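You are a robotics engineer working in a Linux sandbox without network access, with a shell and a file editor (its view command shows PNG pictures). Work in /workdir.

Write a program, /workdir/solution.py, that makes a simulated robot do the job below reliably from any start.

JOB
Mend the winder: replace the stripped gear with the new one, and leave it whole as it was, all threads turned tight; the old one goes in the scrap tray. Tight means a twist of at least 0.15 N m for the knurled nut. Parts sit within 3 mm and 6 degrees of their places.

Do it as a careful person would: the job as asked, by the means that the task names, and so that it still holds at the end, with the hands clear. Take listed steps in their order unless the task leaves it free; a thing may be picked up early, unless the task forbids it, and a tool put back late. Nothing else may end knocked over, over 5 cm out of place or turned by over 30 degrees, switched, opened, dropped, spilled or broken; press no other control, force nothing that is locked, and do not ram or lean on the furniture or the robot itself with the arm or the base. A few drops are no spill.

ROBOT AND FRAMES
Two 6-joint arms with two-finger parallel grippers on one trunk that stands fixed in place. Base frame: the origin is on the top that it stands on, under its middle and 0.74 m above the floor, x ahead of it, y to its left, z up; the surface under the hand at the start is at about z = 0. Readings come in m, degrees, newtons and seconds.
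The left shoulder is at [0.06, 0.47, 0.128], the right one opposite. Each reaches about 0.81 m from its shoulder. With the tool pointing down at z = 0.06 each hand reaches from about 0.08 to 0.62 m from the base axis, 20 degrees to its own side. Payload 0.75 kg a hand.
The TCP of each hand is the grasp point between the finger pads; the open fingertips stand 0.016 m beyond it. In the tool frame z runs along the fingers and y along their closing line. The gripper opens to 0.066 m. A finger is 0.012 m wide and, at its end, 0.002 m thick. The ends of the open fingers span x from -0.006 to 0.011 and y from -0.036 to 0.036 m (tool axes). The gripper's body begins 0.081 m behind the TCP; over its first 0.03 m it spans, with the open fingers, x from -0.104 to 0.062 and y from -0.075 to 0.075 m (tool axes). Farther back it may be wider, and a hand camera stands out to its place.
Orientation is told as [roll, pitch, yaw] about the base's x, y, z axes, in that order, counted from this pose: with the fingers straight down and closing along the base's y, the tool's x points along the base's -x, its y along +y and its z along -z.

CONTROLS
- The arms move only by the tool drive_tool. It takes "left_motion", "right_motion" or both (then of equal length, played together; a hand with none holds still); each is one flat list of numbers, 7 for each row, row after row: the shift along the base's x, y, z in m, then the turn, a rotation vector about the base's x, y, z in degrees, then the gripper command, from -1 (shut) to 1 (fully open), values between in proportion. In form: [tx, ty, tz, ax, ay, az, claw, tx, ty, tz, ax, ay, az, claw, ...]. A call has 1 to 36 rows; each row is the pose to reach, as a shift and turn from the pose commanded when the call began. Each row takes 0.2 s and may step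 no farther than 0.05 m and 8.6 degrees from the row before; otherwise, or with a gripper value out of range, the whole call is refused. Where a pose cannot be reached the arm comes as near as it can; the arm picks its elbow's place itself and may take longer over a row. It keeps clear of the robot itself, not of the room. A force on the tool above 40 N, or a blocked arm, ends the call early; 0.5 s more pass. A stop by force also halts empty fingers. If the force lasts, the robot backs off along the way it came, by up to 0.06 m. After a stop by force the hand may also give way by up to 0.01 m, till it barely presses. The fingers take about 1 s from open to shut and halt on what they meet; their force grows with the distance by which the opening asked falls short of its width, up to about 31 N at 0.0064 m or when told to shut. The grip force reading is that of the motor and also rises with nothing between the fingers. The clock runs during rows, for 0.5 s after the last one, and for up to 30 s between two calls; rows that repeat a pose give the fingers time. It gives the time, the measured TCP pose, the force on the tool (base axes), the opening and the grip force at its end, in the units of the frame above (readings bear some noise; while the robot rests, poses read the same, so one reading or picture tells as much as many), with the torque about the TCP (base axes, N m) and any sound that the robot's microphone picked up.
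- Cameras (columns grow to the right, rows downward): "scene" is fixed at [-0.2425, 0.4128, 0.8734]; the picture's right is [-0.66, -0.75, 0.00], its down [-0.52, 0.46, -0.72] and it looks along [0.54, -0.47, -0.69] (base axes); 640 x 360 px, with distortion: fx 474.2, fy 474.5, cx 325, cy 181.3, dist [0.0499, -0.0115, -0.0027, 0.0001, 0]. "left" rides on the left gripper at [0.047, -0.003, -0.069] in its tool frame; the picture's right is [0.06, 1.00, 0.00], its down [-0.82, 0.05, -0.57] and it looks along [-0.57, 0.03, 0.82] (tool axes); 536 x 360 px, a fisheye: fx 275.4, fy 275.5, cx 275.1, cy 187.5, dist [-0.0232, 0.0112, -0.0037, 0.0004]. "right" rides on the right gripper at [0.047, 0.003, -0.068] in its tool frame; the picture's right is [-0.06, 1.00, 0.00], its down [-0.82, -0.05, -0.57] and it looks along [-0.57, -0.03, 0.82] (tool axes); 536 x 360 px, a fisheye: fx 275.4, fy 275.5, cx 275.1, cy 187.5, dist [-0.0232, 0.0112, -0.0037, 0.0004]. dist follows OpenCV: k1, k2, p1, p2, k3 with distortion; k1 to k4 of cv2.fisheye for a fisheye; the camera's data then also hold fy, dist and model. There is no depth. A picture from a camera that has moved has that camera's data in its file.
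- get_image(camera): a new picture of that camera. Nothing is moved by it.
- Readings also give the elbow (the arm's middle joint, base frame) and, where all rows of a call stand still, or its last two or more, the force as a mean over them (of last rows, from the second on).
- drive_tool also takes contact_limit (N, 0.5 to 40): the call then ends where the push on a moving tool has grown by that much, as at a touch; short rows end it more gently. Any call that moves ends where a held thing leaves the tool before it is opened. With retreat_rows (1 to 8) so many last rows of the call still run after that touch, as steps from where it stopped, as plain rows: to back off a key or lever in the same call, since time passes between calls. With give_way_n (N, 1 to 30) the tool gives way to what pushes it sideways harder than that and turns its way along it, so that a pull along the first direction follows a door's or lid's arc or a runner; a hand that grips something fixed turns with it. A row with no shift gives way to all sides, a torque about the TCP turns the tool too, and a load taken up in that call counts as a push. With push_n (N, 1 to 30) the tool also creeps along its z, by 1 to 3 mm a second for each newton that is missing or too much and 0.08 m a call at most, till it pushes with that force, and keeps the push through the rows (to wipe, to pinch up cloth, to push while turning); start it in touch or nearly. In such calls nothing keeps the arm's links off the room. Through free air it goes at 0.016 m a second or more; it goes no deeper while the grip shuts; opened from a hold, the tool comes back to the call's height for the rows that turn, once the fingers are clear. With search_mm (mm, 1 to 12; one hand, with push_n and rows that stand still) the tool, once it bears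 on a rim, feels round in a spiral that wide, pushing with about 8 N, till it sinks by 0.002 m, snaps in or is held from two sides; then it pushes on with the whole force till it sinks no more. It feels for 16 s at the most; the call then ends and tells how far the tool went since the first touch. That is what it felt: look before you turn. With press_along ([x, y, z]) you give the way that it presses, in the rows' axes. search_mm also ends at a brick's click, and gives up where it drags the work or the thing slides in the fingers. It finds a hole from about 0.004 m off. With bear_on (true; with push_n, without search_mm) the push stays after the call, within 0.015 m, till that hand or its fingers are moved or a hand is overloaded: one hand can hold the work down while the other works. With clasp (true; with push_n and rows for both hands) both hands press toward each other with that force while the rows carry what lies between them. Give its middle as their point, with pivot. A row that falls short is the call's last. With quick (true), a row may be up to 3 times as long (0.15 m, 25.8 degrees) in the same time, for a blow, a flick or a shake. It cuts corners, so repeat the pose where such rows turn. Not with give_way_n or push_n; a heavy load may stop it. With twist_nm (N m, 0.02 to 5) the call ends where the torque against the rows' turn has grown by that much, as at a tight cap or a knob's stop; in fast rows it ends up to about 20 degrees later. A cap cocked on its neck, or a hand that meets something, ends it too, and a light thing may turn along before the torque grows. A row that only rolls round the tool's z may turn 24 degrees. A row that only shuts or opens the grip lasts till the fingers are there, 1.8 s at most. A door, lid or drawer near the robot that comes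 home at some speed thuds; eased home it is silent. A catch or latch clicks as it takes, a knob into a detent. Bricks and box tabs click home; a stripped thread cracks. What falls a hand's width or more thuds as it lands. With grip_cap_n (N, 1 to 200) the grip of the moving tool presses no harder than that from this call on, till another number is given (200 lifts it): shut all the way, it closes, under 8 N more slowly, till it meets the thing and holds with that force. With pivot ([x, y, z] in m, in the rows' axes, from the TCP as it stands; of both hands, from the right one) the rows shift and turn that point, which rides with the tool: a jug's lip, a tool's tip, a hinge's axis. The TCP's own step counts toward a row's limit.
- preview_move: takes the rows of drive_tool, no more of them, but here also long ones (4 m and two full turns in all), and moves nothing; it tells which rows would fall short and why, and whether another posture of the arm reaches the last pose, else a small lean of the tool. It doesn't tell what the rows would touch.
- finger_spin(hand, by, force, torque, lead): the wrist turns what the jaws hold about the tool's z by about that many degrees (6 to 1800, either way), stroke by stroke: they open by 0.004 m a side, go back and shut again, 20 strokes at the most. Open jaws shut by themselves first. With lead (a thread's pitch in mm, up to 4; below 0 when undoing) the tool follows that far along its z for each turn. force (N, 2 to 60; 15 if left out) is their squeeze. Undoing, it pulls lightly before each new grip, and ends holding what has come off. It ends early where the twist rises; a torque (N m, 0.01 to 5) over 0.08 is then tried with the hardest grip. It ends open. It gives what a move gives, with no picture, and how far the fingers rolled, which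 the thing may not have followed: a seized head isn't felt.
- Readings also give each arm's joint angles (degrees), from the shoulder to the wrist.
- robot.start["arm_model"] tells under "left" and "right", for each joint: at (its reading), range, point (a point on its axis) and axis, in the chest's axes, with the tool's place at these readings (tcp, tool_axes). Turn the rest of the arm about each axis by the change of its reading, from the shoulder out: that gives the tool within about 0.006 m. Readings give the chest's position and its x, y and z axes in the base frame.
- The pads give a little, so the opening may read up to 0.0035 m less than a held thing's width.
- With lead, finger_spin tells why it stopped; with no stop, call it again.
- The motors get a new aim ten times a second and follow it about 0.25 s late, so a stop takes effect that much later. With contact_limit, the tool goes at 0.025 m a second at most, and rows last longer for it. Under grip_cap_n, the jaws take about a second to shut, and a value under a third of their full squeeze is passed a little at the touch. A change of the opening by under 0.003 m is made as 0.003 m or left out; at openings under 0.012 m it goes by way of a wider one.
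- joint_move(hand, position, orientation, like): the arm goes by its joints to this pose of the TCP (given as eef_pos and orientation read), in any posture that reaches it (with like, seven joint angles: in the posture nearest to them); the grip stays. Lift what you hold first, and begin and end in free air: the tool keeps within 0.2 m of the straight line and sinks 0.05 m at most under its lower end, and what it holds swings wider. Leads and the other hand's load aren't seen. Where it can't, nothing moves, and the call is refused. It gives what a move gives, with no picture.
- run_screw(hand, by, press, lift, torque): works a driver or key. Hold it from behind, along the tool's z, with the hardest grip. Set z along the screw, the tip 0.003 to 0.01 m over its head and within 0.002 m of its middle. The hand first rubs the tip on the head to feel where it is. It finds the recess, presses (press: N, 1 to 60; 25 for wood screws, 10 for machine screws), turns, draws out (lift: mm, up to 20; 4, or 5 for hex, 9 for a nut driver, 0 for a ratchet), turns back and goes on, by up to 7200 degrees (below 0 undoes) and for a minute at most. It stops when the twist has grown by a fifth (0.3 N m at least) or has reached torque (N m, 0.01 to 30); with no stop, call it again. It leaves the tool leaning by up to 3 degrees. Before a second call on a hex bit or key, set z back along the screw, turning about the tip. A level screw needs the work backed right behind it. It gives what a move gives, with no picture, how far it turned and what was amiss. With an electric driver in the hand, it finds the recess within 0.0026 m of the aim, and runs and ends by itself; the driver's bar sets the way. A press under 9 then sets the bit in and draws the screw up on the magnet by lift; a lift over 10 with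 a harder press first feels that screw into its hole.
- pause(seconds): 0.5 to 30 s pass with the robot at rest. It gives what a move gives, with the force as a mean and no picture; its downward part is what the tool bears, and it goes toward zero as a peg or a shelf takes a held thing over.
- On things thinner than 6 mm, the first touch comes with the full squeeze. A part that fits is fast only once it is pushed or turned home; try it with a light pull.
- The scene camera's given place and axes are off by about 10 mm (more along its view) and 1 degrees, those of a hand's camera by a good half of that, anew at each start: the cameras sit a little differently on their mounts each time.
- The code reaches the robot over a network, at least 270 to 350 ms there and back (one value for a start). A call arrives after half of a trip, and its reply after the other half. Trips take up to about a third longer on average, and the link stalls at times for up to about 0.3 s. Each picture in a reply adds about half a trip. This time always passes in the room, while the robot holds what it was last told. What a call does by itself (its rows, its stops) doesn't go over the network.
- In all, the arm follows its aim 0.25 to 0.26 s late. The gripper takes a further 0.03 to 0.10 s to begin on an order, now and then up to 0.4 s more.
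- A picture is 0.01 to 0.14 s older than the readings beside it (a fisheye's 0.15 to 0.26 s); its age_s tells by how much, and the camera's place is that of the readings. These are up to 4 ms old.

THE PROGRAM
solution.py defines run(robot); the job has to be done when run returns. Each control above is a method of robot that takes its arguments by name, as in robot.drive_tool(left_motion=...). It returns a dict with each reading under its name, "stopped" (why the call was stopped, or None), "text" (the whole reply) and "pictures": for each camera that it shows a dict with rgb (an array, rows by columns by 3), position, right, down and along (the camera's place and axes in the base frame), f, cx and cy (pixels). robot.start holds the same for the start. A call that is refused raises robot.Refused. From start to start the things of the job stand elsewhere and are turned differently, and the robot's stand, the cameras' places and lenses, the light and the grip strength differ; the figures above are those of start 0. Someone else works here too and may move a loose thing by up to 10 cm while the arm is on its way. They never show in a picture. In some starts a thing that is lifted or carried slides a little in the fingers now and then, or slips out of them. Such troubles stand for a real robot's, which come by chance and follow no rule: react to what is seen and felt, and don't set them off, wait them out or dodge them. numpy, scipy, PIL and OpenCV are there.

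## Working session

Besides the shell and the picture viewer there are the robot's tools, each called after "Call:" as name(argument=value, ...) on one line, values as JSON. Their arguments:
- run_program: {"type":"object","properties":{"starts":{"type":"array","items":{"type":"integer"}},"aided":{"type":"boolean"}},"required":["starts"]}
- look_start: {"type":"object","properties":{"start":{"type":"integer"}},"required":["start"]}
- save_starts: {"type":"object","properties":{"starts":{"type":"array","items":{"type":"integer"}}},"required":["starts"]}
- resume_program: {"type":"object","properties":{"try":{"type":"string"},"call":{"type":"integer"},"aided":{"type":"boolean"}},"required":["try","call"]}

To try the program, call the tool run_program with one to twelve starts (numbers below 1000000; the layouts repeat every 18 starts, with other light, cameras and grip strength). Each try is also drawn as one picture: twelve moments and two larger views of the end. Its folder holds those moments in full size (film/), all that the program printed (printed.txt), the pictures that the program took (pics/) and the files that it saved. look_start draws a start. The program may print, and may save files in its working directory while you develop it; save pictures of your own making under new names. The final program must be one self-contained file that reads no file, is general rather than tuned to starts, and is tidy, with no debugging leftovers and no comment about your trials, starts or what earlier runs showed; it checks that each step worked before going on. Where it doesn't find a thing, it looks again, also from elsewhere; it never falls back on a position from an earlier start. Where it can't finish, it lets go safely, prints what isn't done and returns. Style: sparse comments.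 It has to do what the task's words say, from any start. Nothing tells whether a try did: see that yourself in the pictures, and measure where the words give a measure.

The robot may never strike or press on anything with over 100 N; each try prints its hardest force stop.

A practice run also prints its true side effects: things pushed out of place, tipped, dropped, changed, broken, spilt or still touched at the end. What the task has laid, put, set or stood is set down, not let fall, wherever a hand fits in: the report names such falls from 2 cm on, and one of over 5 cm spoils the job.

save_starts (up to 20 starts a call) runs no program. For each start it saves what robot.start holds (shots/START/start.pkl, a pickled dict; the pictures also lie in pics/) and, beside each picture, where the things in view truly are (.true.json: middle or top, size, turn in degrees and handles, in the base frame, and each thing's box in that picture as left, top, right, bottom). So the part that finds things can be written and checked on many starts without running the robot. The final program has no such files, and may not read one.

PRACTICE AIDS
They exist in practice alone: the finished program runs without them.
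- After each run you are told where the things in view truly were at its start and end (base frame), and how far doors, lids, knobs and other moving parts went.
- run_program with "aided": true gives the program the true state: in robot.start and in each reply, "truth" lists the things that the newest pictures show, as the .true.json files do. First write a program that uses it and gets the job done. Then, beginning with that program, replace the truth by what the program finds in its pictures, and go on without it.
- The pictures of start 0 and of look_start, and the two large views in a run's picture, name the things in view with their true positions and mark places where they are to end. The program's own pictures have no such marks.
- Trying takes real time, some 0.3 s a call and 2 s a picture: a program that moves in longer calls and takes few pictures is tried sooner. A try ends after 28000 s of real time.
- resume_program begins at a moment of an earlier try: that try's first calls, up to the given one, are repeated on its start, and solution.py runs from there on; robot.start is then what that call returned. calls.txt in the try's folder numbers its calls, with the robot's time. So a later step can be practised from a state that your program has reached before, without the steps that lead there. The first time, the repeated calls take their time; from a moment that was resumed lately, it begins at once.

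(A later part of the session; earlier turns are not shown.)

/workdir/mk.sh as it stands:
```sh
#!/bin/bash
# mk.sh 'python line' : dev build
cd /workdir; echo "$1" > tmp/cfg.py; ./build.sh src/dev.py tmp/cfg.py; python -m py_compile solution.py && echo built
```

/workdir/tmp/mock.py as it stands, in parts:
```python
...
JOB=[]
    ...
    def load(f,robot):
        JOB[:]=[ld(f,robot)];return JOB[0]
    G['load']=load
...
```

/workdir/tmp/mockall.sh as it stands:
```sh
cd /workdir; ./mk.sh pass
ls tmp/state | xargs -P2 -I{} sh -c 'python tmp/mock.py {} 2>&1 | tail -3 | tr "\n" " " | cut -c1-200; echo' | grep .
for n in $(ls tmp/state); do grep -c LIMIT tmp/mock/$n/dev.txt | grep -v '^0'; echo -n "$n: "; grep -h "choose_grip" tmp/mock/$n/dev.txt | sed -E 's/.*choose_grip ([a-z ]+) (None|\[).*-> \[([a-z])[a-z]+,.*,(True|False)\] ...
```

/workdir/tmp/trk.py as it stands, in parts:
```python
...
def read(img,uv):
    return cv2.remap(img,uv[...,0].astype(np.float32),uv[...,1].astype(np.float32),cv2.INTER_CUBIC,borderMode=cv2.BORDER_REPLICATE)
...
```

```bash
cd /workdir; cat src/a_geom.py src/b_vision.py
```

```text
"""Mend the yarn winder: strip it down, swap the middle gear, and build it up again."""
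from contextlib import suppress
from functools import partial

import cv2
import numpy as np
from scipy import ndimage
from scipy.spatial.transform import Rotation

MM = 0.001
DEG = np.pi / 180
UP = np.array([0.0, 0.0, 1.0])
LEVEL = np.array([1.0, 1.0, 0.0])
ORIGIN = np.zeros(3)
TOOL_DOWN = np.diag([-1.0, 1.0, -1.0])


class Trouble(Exception):
    """A step could not be finished."""


class Setback(Trouble):
    """A step went wrong in a way that a fresh attempt may mend."""


# ---------------------------------------------------------------- poses

def pose(p=(0, 0, 0), R=None):
    T = np.eye(4)
    T[:3, 3] = p
    if R is not None:
        T[:3, :3] = R
    return T


def turn(v):
    return cv2.Rodrigues(np.array(v, float))[0]


def rotvec(R):
    return Rotation.from_matrix(R[:3, :3]).as_rotvec()


def flat(x=0.0, y=0.0, z=0.0, yaw=0.0):
    return pose((x, y, z), turn(UP * yaw))


def hand_pose(p, yaw):
    return pose(p, turn(UP * yaw) @ TOOL_DOWN)


def inv(T):
    return pose(-T[:3, :3].T @ T[:3, 3], T[:3, :3].T)


def apply(T, P):
    return np.asarray(P, float) @ T[:3, :3].T + T[:3, 3]


def shifted(T, d):
    return pose(T[:3, 3] + d, T[:3, :3])


def nudged(T, x):
    """Shift by x[:3] and turn by x[3:] about the pose's own origin, in the outer axes."""
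    return pose(T[:3, 3] + x[:3], turn(x[3:6]) @ T[:3, :3])


def gap_between(A, B):
    return np.r_[A[:3, 3] - B[:3, 3], rotvec(A[:3, :3] @ B[:3, :3].T)]


def is_near(A, B, distance, angle):
    d = gap_between(A, B)
    return norm(d[:3]) < distance and norm(d[3:]) < angle


def wrap(a, period=2 * np.pi):
    return (a + period / 2) % period - period / 2


def yaw_of(T):
    return np.arctan2(T[1, 0] - T[0, 1], T[0, 0] + T[1, 1])


def hand_yaw(T):
    return yaw_of(T[:3, :3] @ TOOL_DOWN)


def tilt_of(T):
    return np.arccos(np.clip(T[2, 2], -1, 1))


def lean_of(H):
    """The turn that takes a hand from straight down to this pose."""
    return rotvec(H @ inv(hand_pose(ORIGIN, hand_yaw(H))))


def pitched(angle):
    return pose(R=turn([0, angle, 0]))


def raised(T, height):
    return shifted(T, UP * height)


def lattice(lo, hi, step):
    """A grid of points on the level z = 0."""
    x, y = np.meshgrid(*(np.arange(a, b + step / 2, step) for a, b in zip(lo, hi)), indexing="ij")
    return np.dstack([x, y, 0 * x])


def unit(v):
    return v / np.maximum(np.linalg.norm(v, axis=-1, keepdims=True), 1e-12)


def norm(v):
    return float(np.linalg.norm(v))


# ---------------------------------------------------------------- solids

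class Box:
    def __init__(self, colour, lo, hi, edges=True):
        self.colour, self.edges = colour, edges
        self.lo, self.hi = np.array(lo) * MM, np.array(hi) * MM

    def hit(self, eye, rays):
        step = 1 / np.where(np.abs(rays) < 1e-12, 1e-12, rays)
        a, b = (self.lo - eye) * step, (self.hi - eye) * step
        enter = np.minimum(a, b)
        t = enter.max(1)
        return np.where((t < np.maximum(a, b).min(1)) & (t > 0), t, np.inf), enter.argmax(1) == 2

    def bounds(self):
        return (self.lo + self.hi) / 2, norm(self.hi - self.lo) / 2

    def point(self, c):
        return self.lo + c * (self.hi - self.lo)

    def cloud(self):
        counts = 2 + ((self.hi - self.lo) / (12 * MM)).astype(int)
        return self.point(np.indices(counts).reshape(3, -1).T / (counts - 1))

    def outline(self, eye, spacing):
        spots, ways = [], []
        for k in range(3):
            n = max(1, int((self.hi[k] - self.lo[k]) / spacing))
            for a, b in ((0, 0), (0, 1), (1, 0), (1, 1)):
                c = np.zeros((n, 3))
                c[:, k], c[:, k - 1], c[:, k - 2] = (np.arange(n) + 0.5) / n, a, b
                spots.append(c)
                ways.append(np.tile(np.eye(3)[k], (n, 1)))
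        return np.vstack(spots), np.vstack(ways)


class Round:
    """An upright cylinder or cut cone."""

    def __init__(self, colour, x, y, z0, z1, r0, r1=None, edges=True):
        self.colour, self.edges = colour, edges
        self.at = np.array([x, y]) * MM
        self.z0, self.z1, self.r0, self.r1 = z0 * MM, z1 * MM, r0 * MM, (r0 if r1 is None else r1) * MM
        self.slope = (self.r1 - self.r0) / (self.z1 - self.z0)

    def hit(self, eye, rays):
        o, dz = eye[:2] - self.at, np.where(np.abs(rays[:, 2]) < 1e-12, 1e-12, rays[:, 2])
        r = self.r0 + self.slope * (eye[2] - self.z0)
        a = rays[:, 0] ** 2 + rays[:, 1] ** 2 - (self.slope * dz) ** 2
        a = np.where(np.abs(a) < 1e-12, 1e-12, a)
        b = rays[:, :2] @ o - r * self.slope * dz
        disc = b * b - a * (o @ o - r * r)
        t = (-b - np.sqrt(np.maximum(disc, 0))) / a
        z = eye[2] + t * dz
        side = np.where((disc > 0) & (t > 0) & (z > self.z0) & (z < self.z1), t, np.inf)
        level, radius = (self.z1, self.r1) if eye[2] > self.z0 else (self.z0, self.r0)
        t = (level - eye[2]) / dz
        cap = np.where((t > 0) & (((o + t[:, None] * rays[:, :2]) ** 2).sum(1) < radius ** 2), t, np.inf)
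        return np.minimum(side, cap), cap < side

    def bounds(self):
        return np.r_[self.at, (self.z0 + self.z1) / 2], np.hypot(max(self.r0, self.r1), (self.z1 - self.z0) / 2)

    def point(self, c):
        r = self.r0 + (self.r1 - self.r0) * c[:, 2:]
        return np.hstack([self.at + r * c[:, :2], self.z0 + (self.z1 - self.z0) * c[:, 2:]])

    def cloud(self):
        a, z = np.mgrid[0:2 * np.pi:17j, 0:1:(2 + int((self.z1 - self.z0) / (12 * MM))) * 1j].reshape(2, -1)
        return self.point(np.c_[np.cos(a), np.sin(a), z])

    def outline(self, eye, spacing):
        spots, ways = [], []
        for level, radius in ((0, self.r0), (1, self.r1)):
            n = max(10, int(9 * radius / spacing))
            a = np.arange(n) * 2 * np.pi / n
            spots.append(np.c_[np.cos(a), np.sin(a), np.full(n, level)])
            ways.append(np.c_[-np.sin(a), np.cos(a), np.zeros(n)])
        o = eye[:2] - self.at
        k = (self.r0 + self.slope * (eye[2] - self.z0)) / max(norm(o), 1e-9)
        n = int(1.4 * (self.z1 - self.z0) / spacing)
        if abs(k) < 1 and n:
            for a in np.arctan2(o[1], o[0]) + np.array([-1, 1]) * np.arccos(k):
                spots.append(np.c_[np.full(n, np.cos(a)), np.full(n, np.sin(a)), (np.arange(n) + 0.5) / n])
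                ways.append(np.tile(unit(np.array([self.slope * np.cos(a), self.slope * np.sin(a), 1])), (n, 1)))
        return np.vstack(spots), np.vstack(ways)


class Cog(Round):
    """A toothed disc with a gap on its x axis; its teeth count as edges once their turn is known."""

    def __init__(self, colour, height, teeth):
        super().__init__(colour, 0, 0, 0, height, teeth - 2.3, edges=False)
        self.teeth, self.tip = teeth, (teeth + 2) * MM

    def rim(self, xy):
        from_gap = np.abs(wrap(np.arctan2(xy[:, 1], xy[:, 0]) * self.teeth))
        return np.interp(from_gap, [45 * DEG, 148 * DEG], [self.r0, self.tip])

    def hit(self, eye, rays):
        t, cap = super().hit(eye, rays)
        dz = np.where(np.abs(rays[:, 2]) < 1e-12, 1e-12, rays[:, 2])
        for k, level in enumerate(np.linspace(0, self.z1, 9)[::-1 if eye[2] > 0 else 1]):
            s = (level - eye[2]) / dz
            xy = eye[:2] + s[:, None] * rays[:, :2]
            inside = (s > 0) & (s < t) & (np.hypot(*xy.T) < self.rim(xy))
            t, cap = np.where(inside, s, t), np.where(inside, k == 0, cap)
        return t, cap

    def bounds(self):
        return UP * self.z1 / 2, np.hypot(self.tip, self.z1 / 2)

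    def point(self, c):
        return np.c_[self.rim(c)[:, None] * c[:, :2], self.z1 * c[:, 2]]

    def outline(self, eye, spacing):
        a = (2 * np.pi * np.arange(self.teeth)[:, None] + np.array([-125, -90, 90, 125, 180]) * DEG).ravel() / self.teeth
        spots, next_spots = (np.c_[np.cos(b), np.sin(b), np.full(len(a), eye[2] > 0)] for b in (a, a + 1e-4))
        return spots, unit(self.point(next_spots) - self.point(spots))


class Bore(Round):
    """A hole's mouth: it is shaded like a wall."""

    def __init__(self, colour, x, y, z, radius):
        super().__init__(colour, x, y, z, z + 0.05, radius)

    def hit(self, eye, rays):
        return super().hit(eye, rays)[0], np.zeros(len(rays), bool)

# ---------------------------------------------------------------- pictures

TABLE, CREAM, WHITE, STEEL, GREY, SLATE, GREEN, BLUE, GOLD, ORANGE, WOOD, RED = range(12)
# Mean and spread of log(R/G), log(B/G) and log brightness, counted from the table top's.
PAINT = np.array([
    [0.00, 0.00, -0.10, 0.030, 0.035, 0.40],
    [0.05, -0.08, -0.10, 0.035, 0.040, 0.45],
    [0.00, 0.02, 0.05, 0.030, 0.040, 0.35],
    [0.00, 0.03, -0.30, 0.040, 0.050, 0.50],
    [0.01, 0.04, -1.00, 0.050, 0.060, 0.45],
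    [-0.19, 0.11, -0.50, 0.070, 0.060, 0.40],
    [-0.60, 0.00, -0.70, 0.180, 0.090, 0.40],
    [-0.33, 0.45, -0.50, 0.120, 0.130, 0.40],
    [0.22, -0.68, -0.40, 0.120, 0.160, 0.50],
    [0.35, -0.73, -0.70, 0.080, 0.150, 0.45],
    [0.22, -0.35, -0.35, 0.060, 0.080, 0.35],
    [0.85, -0.05, -0.80, 0.220, 0.100, 0.40]], np.float32)
ACROSS = np.array([[0, 1], [-1, 0]])


def tone(rgb):
    level = np.log(np.maximum(rgb, 0) + 8)
    return np.stack([level[..., 0] - level[..., 1], level[..., 2] - level[..., 1], level.mean(-1)], -1)


def unclipped(rgb, white):
    """Burnt-out channels, guessed from the others as for a pale and slightly warm surface."""
    tint = np.exp(np.insert(white[:2] + PAINT[CREAM, :2] / 2, 1, 0))
    return np.where(rgb > 251, np.maximum(rgb, (rgb / tint).max(-1, keepdims=True) * tint), rgb)


def sample(image, uv):
    uv = uv.astype(np.float32)
    return cv2.remap(image, uv[..., 0], uv[..., 1], cv2.INTER_CUBIC, borderMode=cv2.BORDER_REPLICATE)


class View:
    """A picture from a hand's fisheye camera."""

    def __init__(self, picture, white=None):
        self.rgb = (picture["rgb"] if white is None else unclipped(picture["rgb"], white)).astype(np.float32)
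        self.f = np.array([picture["f"], picture["fy"]])
        self.centre = np.array([picture["cx"], picture["cy"]])
        self.lens = np.array(picture["dist"], float)
        u, _, vt = np.linalg.svd(np.array([picture["right"], picture["down"], picture["along"]]).T)
        self.told = pose(picture["position"], u @ vt)
        self.height, self.width = self.rgb.shape[:2]
        y, x = np.mgrid[:self.height, :self.width]
        self.free = (np.hypot(x - self.centre[0], y - self.centre[1]) < 1.04 * self.f[0]).astype(np.uint8)
        self.raw = tone(cv2.GaussianBlur(self.rgb, (0, 0), 1.0))
        self.white = white

    def table_tone(self, cam):
        """The commonest light tone where the table should be in sight."""
        tones, seen = self.tones_at(cam, lattice((0.08, -0.45), (0.48, 0.45), 0.005))
        tones = tones[seen]
        tones = tones[tones[:, 2] > np.percentile(tones[:, 2], 80) - 0.35]
        white = np.median(tones, 0)
        for _ in range(4):
            off = np.linalg.norm(tones[:, :2] - white[:2], axis=1)
            white = np.median(tones[off <= max(0.035, np.percentile(off, 20))], 0)
        return white

    def misfit(self, colour, tones):
        return (((tones - self.white - PAINT[colour, ..., :3]) / PAINT[colour, ..., 3:]) ** 2).sum(-1)

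    def project(self, P):
        r = np.maximum(np.hypot(P[:, 0], P[:, 1]), 1e-9)
        a = np.arctan2(r, P[:, 2])
        return self.centre + self.f * P[:, :2] * (a * self.bend(np.minimum(a, 1.5)) / r)[:, None]

    def bend(self, a):
        k, a2 = self.lens, a * a
        return 1 + a2 * (k[0] + a2 * (k[1] + a2 * (k[2] + a2 * k[3])))

    def rays(self, uv):
        m = (uv - self.centre) / self.f
        a = r = np.maximum(np.linalg.norm(m, axis=1), 1e-9)
        for _ in range(3):
            a = r / self.bend(np.minimum(a, 1.5))
        return np.c_[m * (np.sin(a) / r)[:, None], np.cos(a)]

    def sees(self, uv):
        x, y = np.round(uv).astype(int).T
        inside = (x > 2) & (x < self.width - 3) & (y > 2) & (y < self.height - 3)
        return inside & (self.free[y.clip(0, self.height - 1), x.clip(0, self.width - 1)] > 0)

    def tones_at(self, cam, points, image=None):
        """The tones at a grid of points, and whether each is in the picture."""
        uv, shape = self.project(apply(inv(cam), points.reshape(-1, 3))), points.shape[:2]
        return sample(self.raw if image is None else image, uv.reshape(*shape, 2)), self.sees(uv).reshape(shape)

    def normals(self, P, ways):
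        uv = self.project(P)
        return uv, unit(self.project(P + 1e-4 * ways) - uv) @ ACROSS

    def profiles(self, uv, normals, reach):
        """Along each normal: the places tried, the colours before and after, and the slope between."""
        s = np.arange(-reach - 3, reach + 3.1, 0.5)
        at = uv[:, None] + s[:, None] * normals[:, None]
        rgb = sum(sample(self.rgb, at + k * (normals @ ACROSS)[:, None]) for k in (-1.2, 0, 1.2)) / 3
        cut = [rgb[:, k:k + len(s) - 12] for k in range(13)]
        before, after = sum(cut[:4]) / 4, sum(cut[9:]) / 4
        slope = ((cut[7] + cut[8] - cut[4] - cut[5]) * unit(after - before)).sum(-1) / 3
        return s[6:-6], before, after, slope


def best_step(s, slope, score):
    """The best scoring peak of each slope, to a fraction of a pixel."""
    peak = np.zeros(slope.shape, bool)
    peak[:, 1:-1] = (slope[:, 1:-1] >= slope[:, :-2]) & (slope[:, 1:-1] > slope[:, 2:])
    score = score * peak
    i, k = np.arange(len(slope)), score.argmax(1).clip(1, len(s) - 2)
    a, b, c = slope[i, k - 1], slope[i, k], slope[i, k + 1]
    return s[k] + (0.25 * (a - c) / np.minimum(a - 2 * b + c, -1e-6)).clip(-0.5, 0.5), score[i, k]


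def cast(cam, rays, scene):
    """What each ray meets first: its distance, its colour and whether it faces up."""
    rays = rays @ cam[:3, :3].T
    depth = np.where(rays[:, 2] < -1e-6, -(cam[2, 3] + 2 * MM) / np.minimum(rays[:, 2], -1e-6), 9.0)
    colour, top = np.full(len(rays), TABLE), np.ones(len(rays), bool)
    for T, solids in scene:
        eye, ways = apply(inv(T), cam[:3, 3]), rays @ T[:3, :3]
        for solid in solids:
            middle, radius = solid.bounds()
            along = ways @ (middle - eye)
            k = np.flatnonzero(along ** 2 > (middle - eye) @ (middle - eye) - radius ** 2)
            t, cap = solid.hit(eye, ways[k])
            near = t < depth[k]
            k = k[near]
            depth[k], colour[k], top[k] = t[near], solid.colour, cap[near] & (abs(T[2, 2]) > 0.7)
    return depth, colour, top


class Edges:
    """Points on the edges of a scene that a camera should see, and where the picture has them."""

    def __init__(self, view, cam, scene, wanted, reach):
        rows = [np.zeros((0, 14))]
        for i in wanted:
            M = inv(cam) @ scene[i][0]
            eye = inv(M)[:3, 3]
            for j, solid in enumerate(scene[i][1]):
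                if solid.edges:
                    spots, ways = solid.outline(eye, 3 * MM)
                    P = solid.point(spots)
                    rows.append(np.c_[np.tile([i, j], (len(P), 1)), spots, P, apply(M, P), ways @ M[:3, :3].T])
        rows = np.vstack(rows)
        uv, n = view.normals(rows[:, 8:11], rows[:, 11:])
        keep = view.sees(uv + 3 * n) & view.sees(uv - 3 * n)
        rows, uv, n = rows[keep], uv[keep], n[keep]
        wide = max(3.5, 0.7 * reach)
        probes = uv[:, None] + np.array([-wide, -0.6, 0, 0.6, wide])[:, None] * n[:, None]
        depth, colour, top = (a.reshape(-1, 5) for a in cast(cam, view.rays(probes.reshape(-1, 2)), scene))
        even = (top[:, 0] == top[:, 1]) & (top[:, 3] == top[:, 4])
        vivid = colour[:, [1, 3]].max(1) > STEEL
        keep = ((depth[:, 2] > np.linalg.norm(rows[:, 8:11], axis=1) - 0.7 * MM)
                & (colour[:, 0] == colour[:, 1]) & (colour[:, 3] == colour[:, 4])
                & np.where(colour[:, 1] != colour[:, 3], vivid | even, even & (top[:, 1] != top[:, 3])))
        self.owner, self.point, self.uv, self.normal = rows[keep, 0].astype(int), rows[keep, 5:8], uv[keep], n[keep]
        self.faint = colour[keep, 1] == colour[keep, 3]
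        self.aim, self.found = self.uv, np.zeros(len(self.uv), bool)
        if keep.any():
            self.seek(view, colour[keep][:, [1, 3]], top[keep][:, [1, 3]].astype(float), reach)

    def seek(self, view, colour, top, reach):
        s, before, after, slope = view.profiles(self.uv, self.normal, reach)
        before, after = tone(before), tone(after)
        a, b = PAINT[colour[:, 0]], PAINT[colour[:, 1]]
        change = b[:, :3] - a[:, :3]
        change[:, 2] += 0.4 * (top[:, 1] - top[:, 0])
        weight = change / (a[:, 3:] ** 2 + b[:, 3:] ** 2)
        weight /= (weight * change).sum(1, keepdims=True)
        step = ((after - before) * weight[:, None]).sum(-1)
        miss = view.misfit(colour[:, :1], before) + view.misfit(colour[:, 1:], after)
        score = np.minimum(step, 1.2) * np.exp(-miss / 40 - 0.3 * (s / reach) ** 2) * (slope > 3) * slope / (abs(slope) + 6)
        shift, score = best_step(s, slope, score)
        self.aim, self.found = self.uv + shift[:, None] * self.normal, score > 0.15

    def offsets(self, view, cam, poses):
        M = (inv(cam) @ np.array(poses))[self.owner]
        P = (M[:, :3, :3] @ self.point[:, :, None])[:, :, 0] + M[:, :3, 3]
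        return ((view.project(P) - self.aim) * self.normal).sum(1)


def robust_step(residual, x, information, scale, use, noise=1.0):
    """One Gauss-Newton step with outliers weighted down and a prior around zero."""
    r0 = residual(x)[use]
    J = np.array([(residual(x + 1e-5 * e)[use] - r0) / 1e-5 for e in np.eye(len(x))]).T
    step = np.zeros(len(x))
    for _ in range(6):
        w = 1 / (1 + ((r0 + J @ step) / scale) ** 2) / noise ** 2
        H = (J.T * w) @ J + information
        step = -np.linalg.solve(H, (J.T * w) @ r0 + information @ x)
    return x + step, H


def tooth_phase(view, cam, T, cog, scene, play):
    """For a gear near the pose T: its pose with a gap on its x axis, and how clear its teeth are."""
    face = UP * cog.z1 * (apply(inv(T), cam[:3, 3])[2] > 0)
    a = np.arange(8 * cog.teeth) * 2 * np.pi / (8 * cog.teeth)
    ring = np.c_[np.cos(a), np.sin(a), 0 * a]
    near = apply(inv(cam) @ T, face + ring * cog.r0)
    clear = cast(cam, unit(near), scene)[0] > np.linalg.norm(near, axis=1) - 6 * MM
    shifts = lattice((-play, -play), (play, play), 0.4 * MM).reshape(-1, 3)
    rim, seen = view.tones_at(cam, apply(T, face + shifts[:, None] + ring * (cog.r0 + 2 * MM)))
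    inner, _ = view.tones_at(cam, apply(T, face + shifts[:, None] + ring * (cog.r0 - 1.7 * MM)))
    gaps, use = np.minimum(np.linalg.norm(rim - inner, axis=-1), 0.35), clear & seen
    wave = ((gaps - ndimage.uniform_filter1d(gaps, 8, mode="wrap")) * use) @ np.exp(1j * cog.teeth * a)
    k = np.abs(wave).argmax()
    return T @ flat(*shifts[k], np.angle(wave[k]) / cog.teeth), abs(wave[k]) / max(use[k].sum(), len(a) / 3)


def toothed_discs(light, cell, cog):
    """The cells of a top view that lie within a ring of the cog's teeth."""
    n = int(1.2 * cog.tip / cell)
    x, y = np.mgrid[-n:n + 1, -n:n + 1] * cell
    ring = np.exp(1j * cog.teeth * np.arctan2(y, x) - (np.hypot(x, y) / MM - cog.teeth) ** 2 / 4)
    fine = ((light - cv2.blur(light, (5, 5))) / 0.05).clip(-1, 1)
    match = np.hypot(cv2.filter2D(fine, -1, ring.real), cv2.filter2D(fine, -1, ring.imag)) / np.abs(ring).sum()
    middles = (match > 0.19) & (match == ndimage.maximum_filter(match, n))
    return middles.any() & (ndimage.distance_transform_edt(~middles) * cell < cog.tip)


class Search:
    """A patch of the table as a picture shows it, in which a thing is sought by its colours and shape."""

    def __init__(self, view, cam, others, thing, centre, span, likely=None):
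        self.cam, self.others, self.thing = cam, others, thing
        cloud = np.vstack([apply(T, solid.cloud()) for T, solids in thing for solid in solids])
        self.middle = (cloud.min(0) + cloud.max(0)) / 2
        self.radius = np.linalg.norm(cloud - self.middle, axis=1).max()
        self.cell = max(self.radius / 24, 1.2 * norm(cam[:3, 3] - centre) / view.f[0])
        self.half, self.play = int(1.7 * self.radius / self.cell) + 3, int(0.4 * self.radius / self.cell) + 1
        self.border = self.half + self.play
        span += self.border * self.cell
        self.grid = lattice((-span, -span), (span, span), self.cell) + centre
        self.rays = unit(apply(inv(cam), self.grid))
        tones, self.seen = view.tones_at(cam, self.grid)
        if likely:
            self.seen &= likely(self.grid)
        behind = np.full(self.seen.shape, TABLE)
        self.depth, behind[self.seen], _ = cast(cam, self.rays[self.seen], others)
        rival = np.minimum(view.misfit(behind, tones), 12)
        self.odds = {c: (((rival - view.misfit(c, tones)) / 6).clip(-1, 1) * self.seen).astype(np.float32)
                     for c in {solid.colour for _, solids in thing for solid in solids}}
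        for cog in (solid for solid in thing[0][1] if isinstance(solid, Cog)):
            odds = self.odds[cog.colour]
            odds[toothed_discs(tones[..., 2], self.cell, cog) & self.seen & (odds > -0.7)] = 1
        self.alike = np.maximum(np.max(list(self.odds.values()), 0), 0)

    def window(self, image, at, half):
        return image[at[0] - half:at[0] + half + 1, at[1] - half:at[1] + half + 1] if half else image

    def draw(self, T, rays):
        return cast(self.cam, rays, [(T @ M, solids) for M, solids in self.thing])

    def scores(self, at, rest, yaw, half):
        """Draw the thing lying one way at a cell; gives its pose, its area, and how it fits when shifted about."""
        eye, ray = self.cam[:3, 3], self.rays[tuple(at)]
        way, T = self.cam[:3, :3] @ ray, flat(yaw=yaw) @ rest
        ground = max(0, eye[2] + way[2] * cast(self.cam, ray[None], self.others)[0][0])
        ground *= ground < 0.052 and self.radius < 0.07
        middle = apply(T, self.middle)
        T = shifted(T, eye + way * (middle[2] + ground - eye[2]) / way[2] - middle)
        rays = self.window(self.rays, at, self.half)
        colour = self.draw(T, rays.reshape(-1, 3))[1].reshape(rays.shape[:2])
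        inside = colour != TABLE
        halo = ndimage.binary_dilation(inside, iterations=max(2, self.half // 8)) & ~inside
        pairs = [(odds if half else odds.clip(-0.1, 1), colour == c) for c, odds in self.odds.items()]
        pairs.append((-self.alike, halo if half else 0.5 * halo))
        return T, inside, sum(cv2.matchTemplate(self.window(odds, at, half), mask.astype(np.float32), cv2.TM_CCORR)
                              for odds, mask in pairs)

    def match(self, at, rest, yaw):
        """The score, cell, yaw, pose and share of fitting area at the best place near a cell."""
        at = at.clip(self.border, len(self.grid) - self.border - 1)
        T, inside, score = self.scores(at, rest, yaw, self.border)
        step = np.array(np.unravel_index(score.argmax(), score.shape)) - self.play
        area = max((inside & self.window(self.seen, at + step, self.half)).sum(), 0.6 * inside.sum(), 1)
        return score.max(), at + step, yaw, shifted(T, np.r_[step * self.cell, 0]), score.max() / area

    def best(self, rest, yaws):
        """The pose that fits best for the thing lying one way at about one of the yaws, and how well it fits."""
        found, middle = [], np.array(self.seen.shape) // 2
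        maps = np.array([self.scores(middle, rest, yaw, 0)[2] for yaw in yaws])
        top = maps.max(0)
        peaks = np.argwhere((top == ndimage.maximum_filter(top, self.half)) & (top > 0.3 * max(top.max(), 1)))
        for i, j in sorted(peaks, key=lambda at: -top[tuple(at)])[:4]:
            near = np.unique((maps[:, i, j].argmax() + np.array([0, -1, 1, 6, 12, 18])) % len(yaws))
            trial = max((self.match(np.array([i, j]) + self.half, rest, yaw) for yaw in yaws[near]), key=lambda t: t[0])
            for turns in ((0, -10, -5, 5, 10), (0, -2.5, 2.5)) if len(yaws) > 1 else [(0,)]:
                trial = max((self.match(trial[1], rest, trial[2] + d * DEG) for d in turns), key=lambda t: t[0])
            found.append(trial)
        return max(found, key=lambda t: t[0] * np.clip(t[4], 0, 1))[3:] if found else (None, 0)

    def evidence(self, T):
        """How much of the patch the thing explains at a pose, and how far the cells that it covers agree."""
        depth, colour, _ = self.draw(T, self.rays[self.seen])
        odds = np.concatenate([odds[self.seen][(colour == c) & (depth < self.depth + 2 * MM)] for c, odds in self.odds.items()])
        return odds.sum(), odds.sum() / (np.abs(odds).sum() + 5)


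# ---------------------------------------------------------------- fingers

def finger_corners(gap, side):
    """One finger's outline from its far root over the tip to its near shoulder, in the tool frame."""
    corners = np.array([[-12.9, 0, -41.6], [-3.1, 0, 16], [6.9, 0, 16], [6.9, 1.5, 16], [16.4, 11.5, -21.6]]) * MM
    return (corners + [0, gap / 2, 0]) * [1, side, 1]


def finger_edges(gap):
    points, ways = [], []
    for side in (1, -1):
        c = finger_corners(gap, side)
        for a, b, t in ((0, 1, np.linspace(0.2, 0.96, 25)), (1, 2, np.linspace(0.2, 0.8, 10)),
                        (3, 4, np.linspace(0.06, 0.7, 20))):
            points.append(c[a] + t[:, None] * (c[b] - c[a]))
            ways.append(np.tile(-side * unit(c[b] - c[a]), (len(t), 1)))
    return np.vstack(points), np.vstack(ways)


def hide_fingers(view, mount, gap):
    hidden = np.zeros_like(view.free)
    for side in (1, -1):
        c = finger_corners(gap, side)
        shoulder, out = c[3] + 0.7 * (c[4] - c[3]), np.array([0, 0.15 * side, 0])
        root = c[0] + 0.5 * (c[0] - c[1])
        ring = np.array([root, c[1], c[2], c[3], shoulder, shoulder + out, root + out, root])
        P = np.vstack([np.linspace(a, b, 12) for a, b in zip(ring, ring[1:])])
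        cv2.fillPoly(hidden, [np.round(view.project(apply(inv(mount), P))).astype(np.int32)], 1)
    view.free[cv2.dilate(hidden, np.ones((5, 5), np.uint8)) > 0] = 0


def find_mount(view, told, gap):
    """The camera's true place on the hand, from the fingers in its picture; None if they are unclear."""
    points, ways = finger_edges(gap)

    def outline(x):
        M = inv(nudged(told, x))
        return view.normals(apply(M, points), ways @ M[:3, :3].T)

    def contrast(x):
        uv, n = outline(x)
        inside, outside = sample(view.raw[..., 2], np.array([uv - 4 * n, uv + 4 * n]))
        return (outside - inside).clip(-1, 1).sum()

    grid = np.mgrid[-18:18.1:1.5, -18:18.1:1.5, -35:35.1:5].reshape(3, -1).T * MM
    x = max((np.r_[told[:3, :3] @ g, 0, 0, 0] for g in grid), key=contrast)
    information = np.diag(1 / np.array([6 * MM] * 3 + [0.6 * DEG] * 3) ** 2)
    for reach in (12, 8, 5, 3, 2, 2):
        uv, n = outline(x)
        s, before, after, slope = view.profiles(uv, n, reach)
        shift, score = best_step(s, slope, slope * (after.sum(-1) > before.sum(-1)) / (before.mean(-1) + 10))
        aim, use = uv + shift[:, None] * n, (score > 0.2) & view.sees(uv)
        x, _ = robust_step(lambda y: ((outline(y)[0] - aim) * n).sum(1), x, information, 0.2 * reach, use, 0.5)
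    good = use & (np.abs(((outline(x)[0] - aim) * n).sum(1)) < 0.8)
    tips = np.r_[25:35, 80:90]
    return nudged(told, x) if good.mean() > 0.75 and good[tips].mean() > 0.7 else None
```

```bash
cd /workdir; export PYTHONPATH=$PYTHONPATH:tmp; python - <<'E'
s=open('tmp/mock.py').read()
s=s.replace("JOB[:]=[ld(f,robot)];return JOB[0]","JOB[:]=[ld(f,robot)];JOB[0].__dict__.setdefault('cover_room',[]);return JOB[0]")
open('tmp/mock.py','w').write(s)
E
time sh tmp/mockall.sh 2>&1 | cut -c1-220
```

```text
built
The winder is mended. 1 sim time 640 
The winder is mended. 0 sim time 672 
The winder is mended. 12 sim time 621 
The winder is mended. 13 sim time 614 
The winder is mended. 15 sim time 632 
The winder is mended. 16 sim time 631 
The winder is mended. 3 sim time 622 
The winder is mended. 17 sim time 687 
The winder is mended. 4 sim time 628 
The winder is mended. 5 sim time 627 
The winder is mended. 7 sim time 638 
The winder is mended. 9 sim time 639 
0: r-,r-,r-,l-,r-,r,l16,r,l,r,r,r, 318   672  END cpu 9
1: r-,r-,r-,l-,r-,r,l,r,l,r,r,r, 312   640  END cpu 8
12: r-,r-,r-,r-,r-,r,r23,r,r,r,r,r, 303   621  END cpu 7
13: r-,r-,r-,r-,r-,r,r3,r,r,r,r,r, 302   614  END cpu 8
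15: r-,r-,r-,r-,r-,r,l8,r,r,r,r,r, 307   632  END cpu 8
16: r-,r-,r-,r-,r-,r,l,r,r,r,r,r, 307   631  END cpu 8
17: r-,l-,r-,l-,r-,r,l8,r,l,r,l,r, 320   687  END cpu 8
3: r-,r-,r-,r-,r-,r,l23,r,r,r,r,r, 306   622  END cpu 7
4: r-,r-,r-,r-,r-,r,l16,r,r,r,r,r, 306   628  END cpu 7
5: r-,r-,r-,r-,r-,r,l8,r,r,r,r,r, 307   627  END cpu 7
7: r-,r-,r-,l-,r-,r,l23,r,l,r,r,r, 313   638  END cpu 7
9: r-,r-,r-,l-,l-,r,l,l,l,r,r,r, 308   639  END cpu 7
real	0m51.985s
user	1m33.660s
sys	0m7.245s
```

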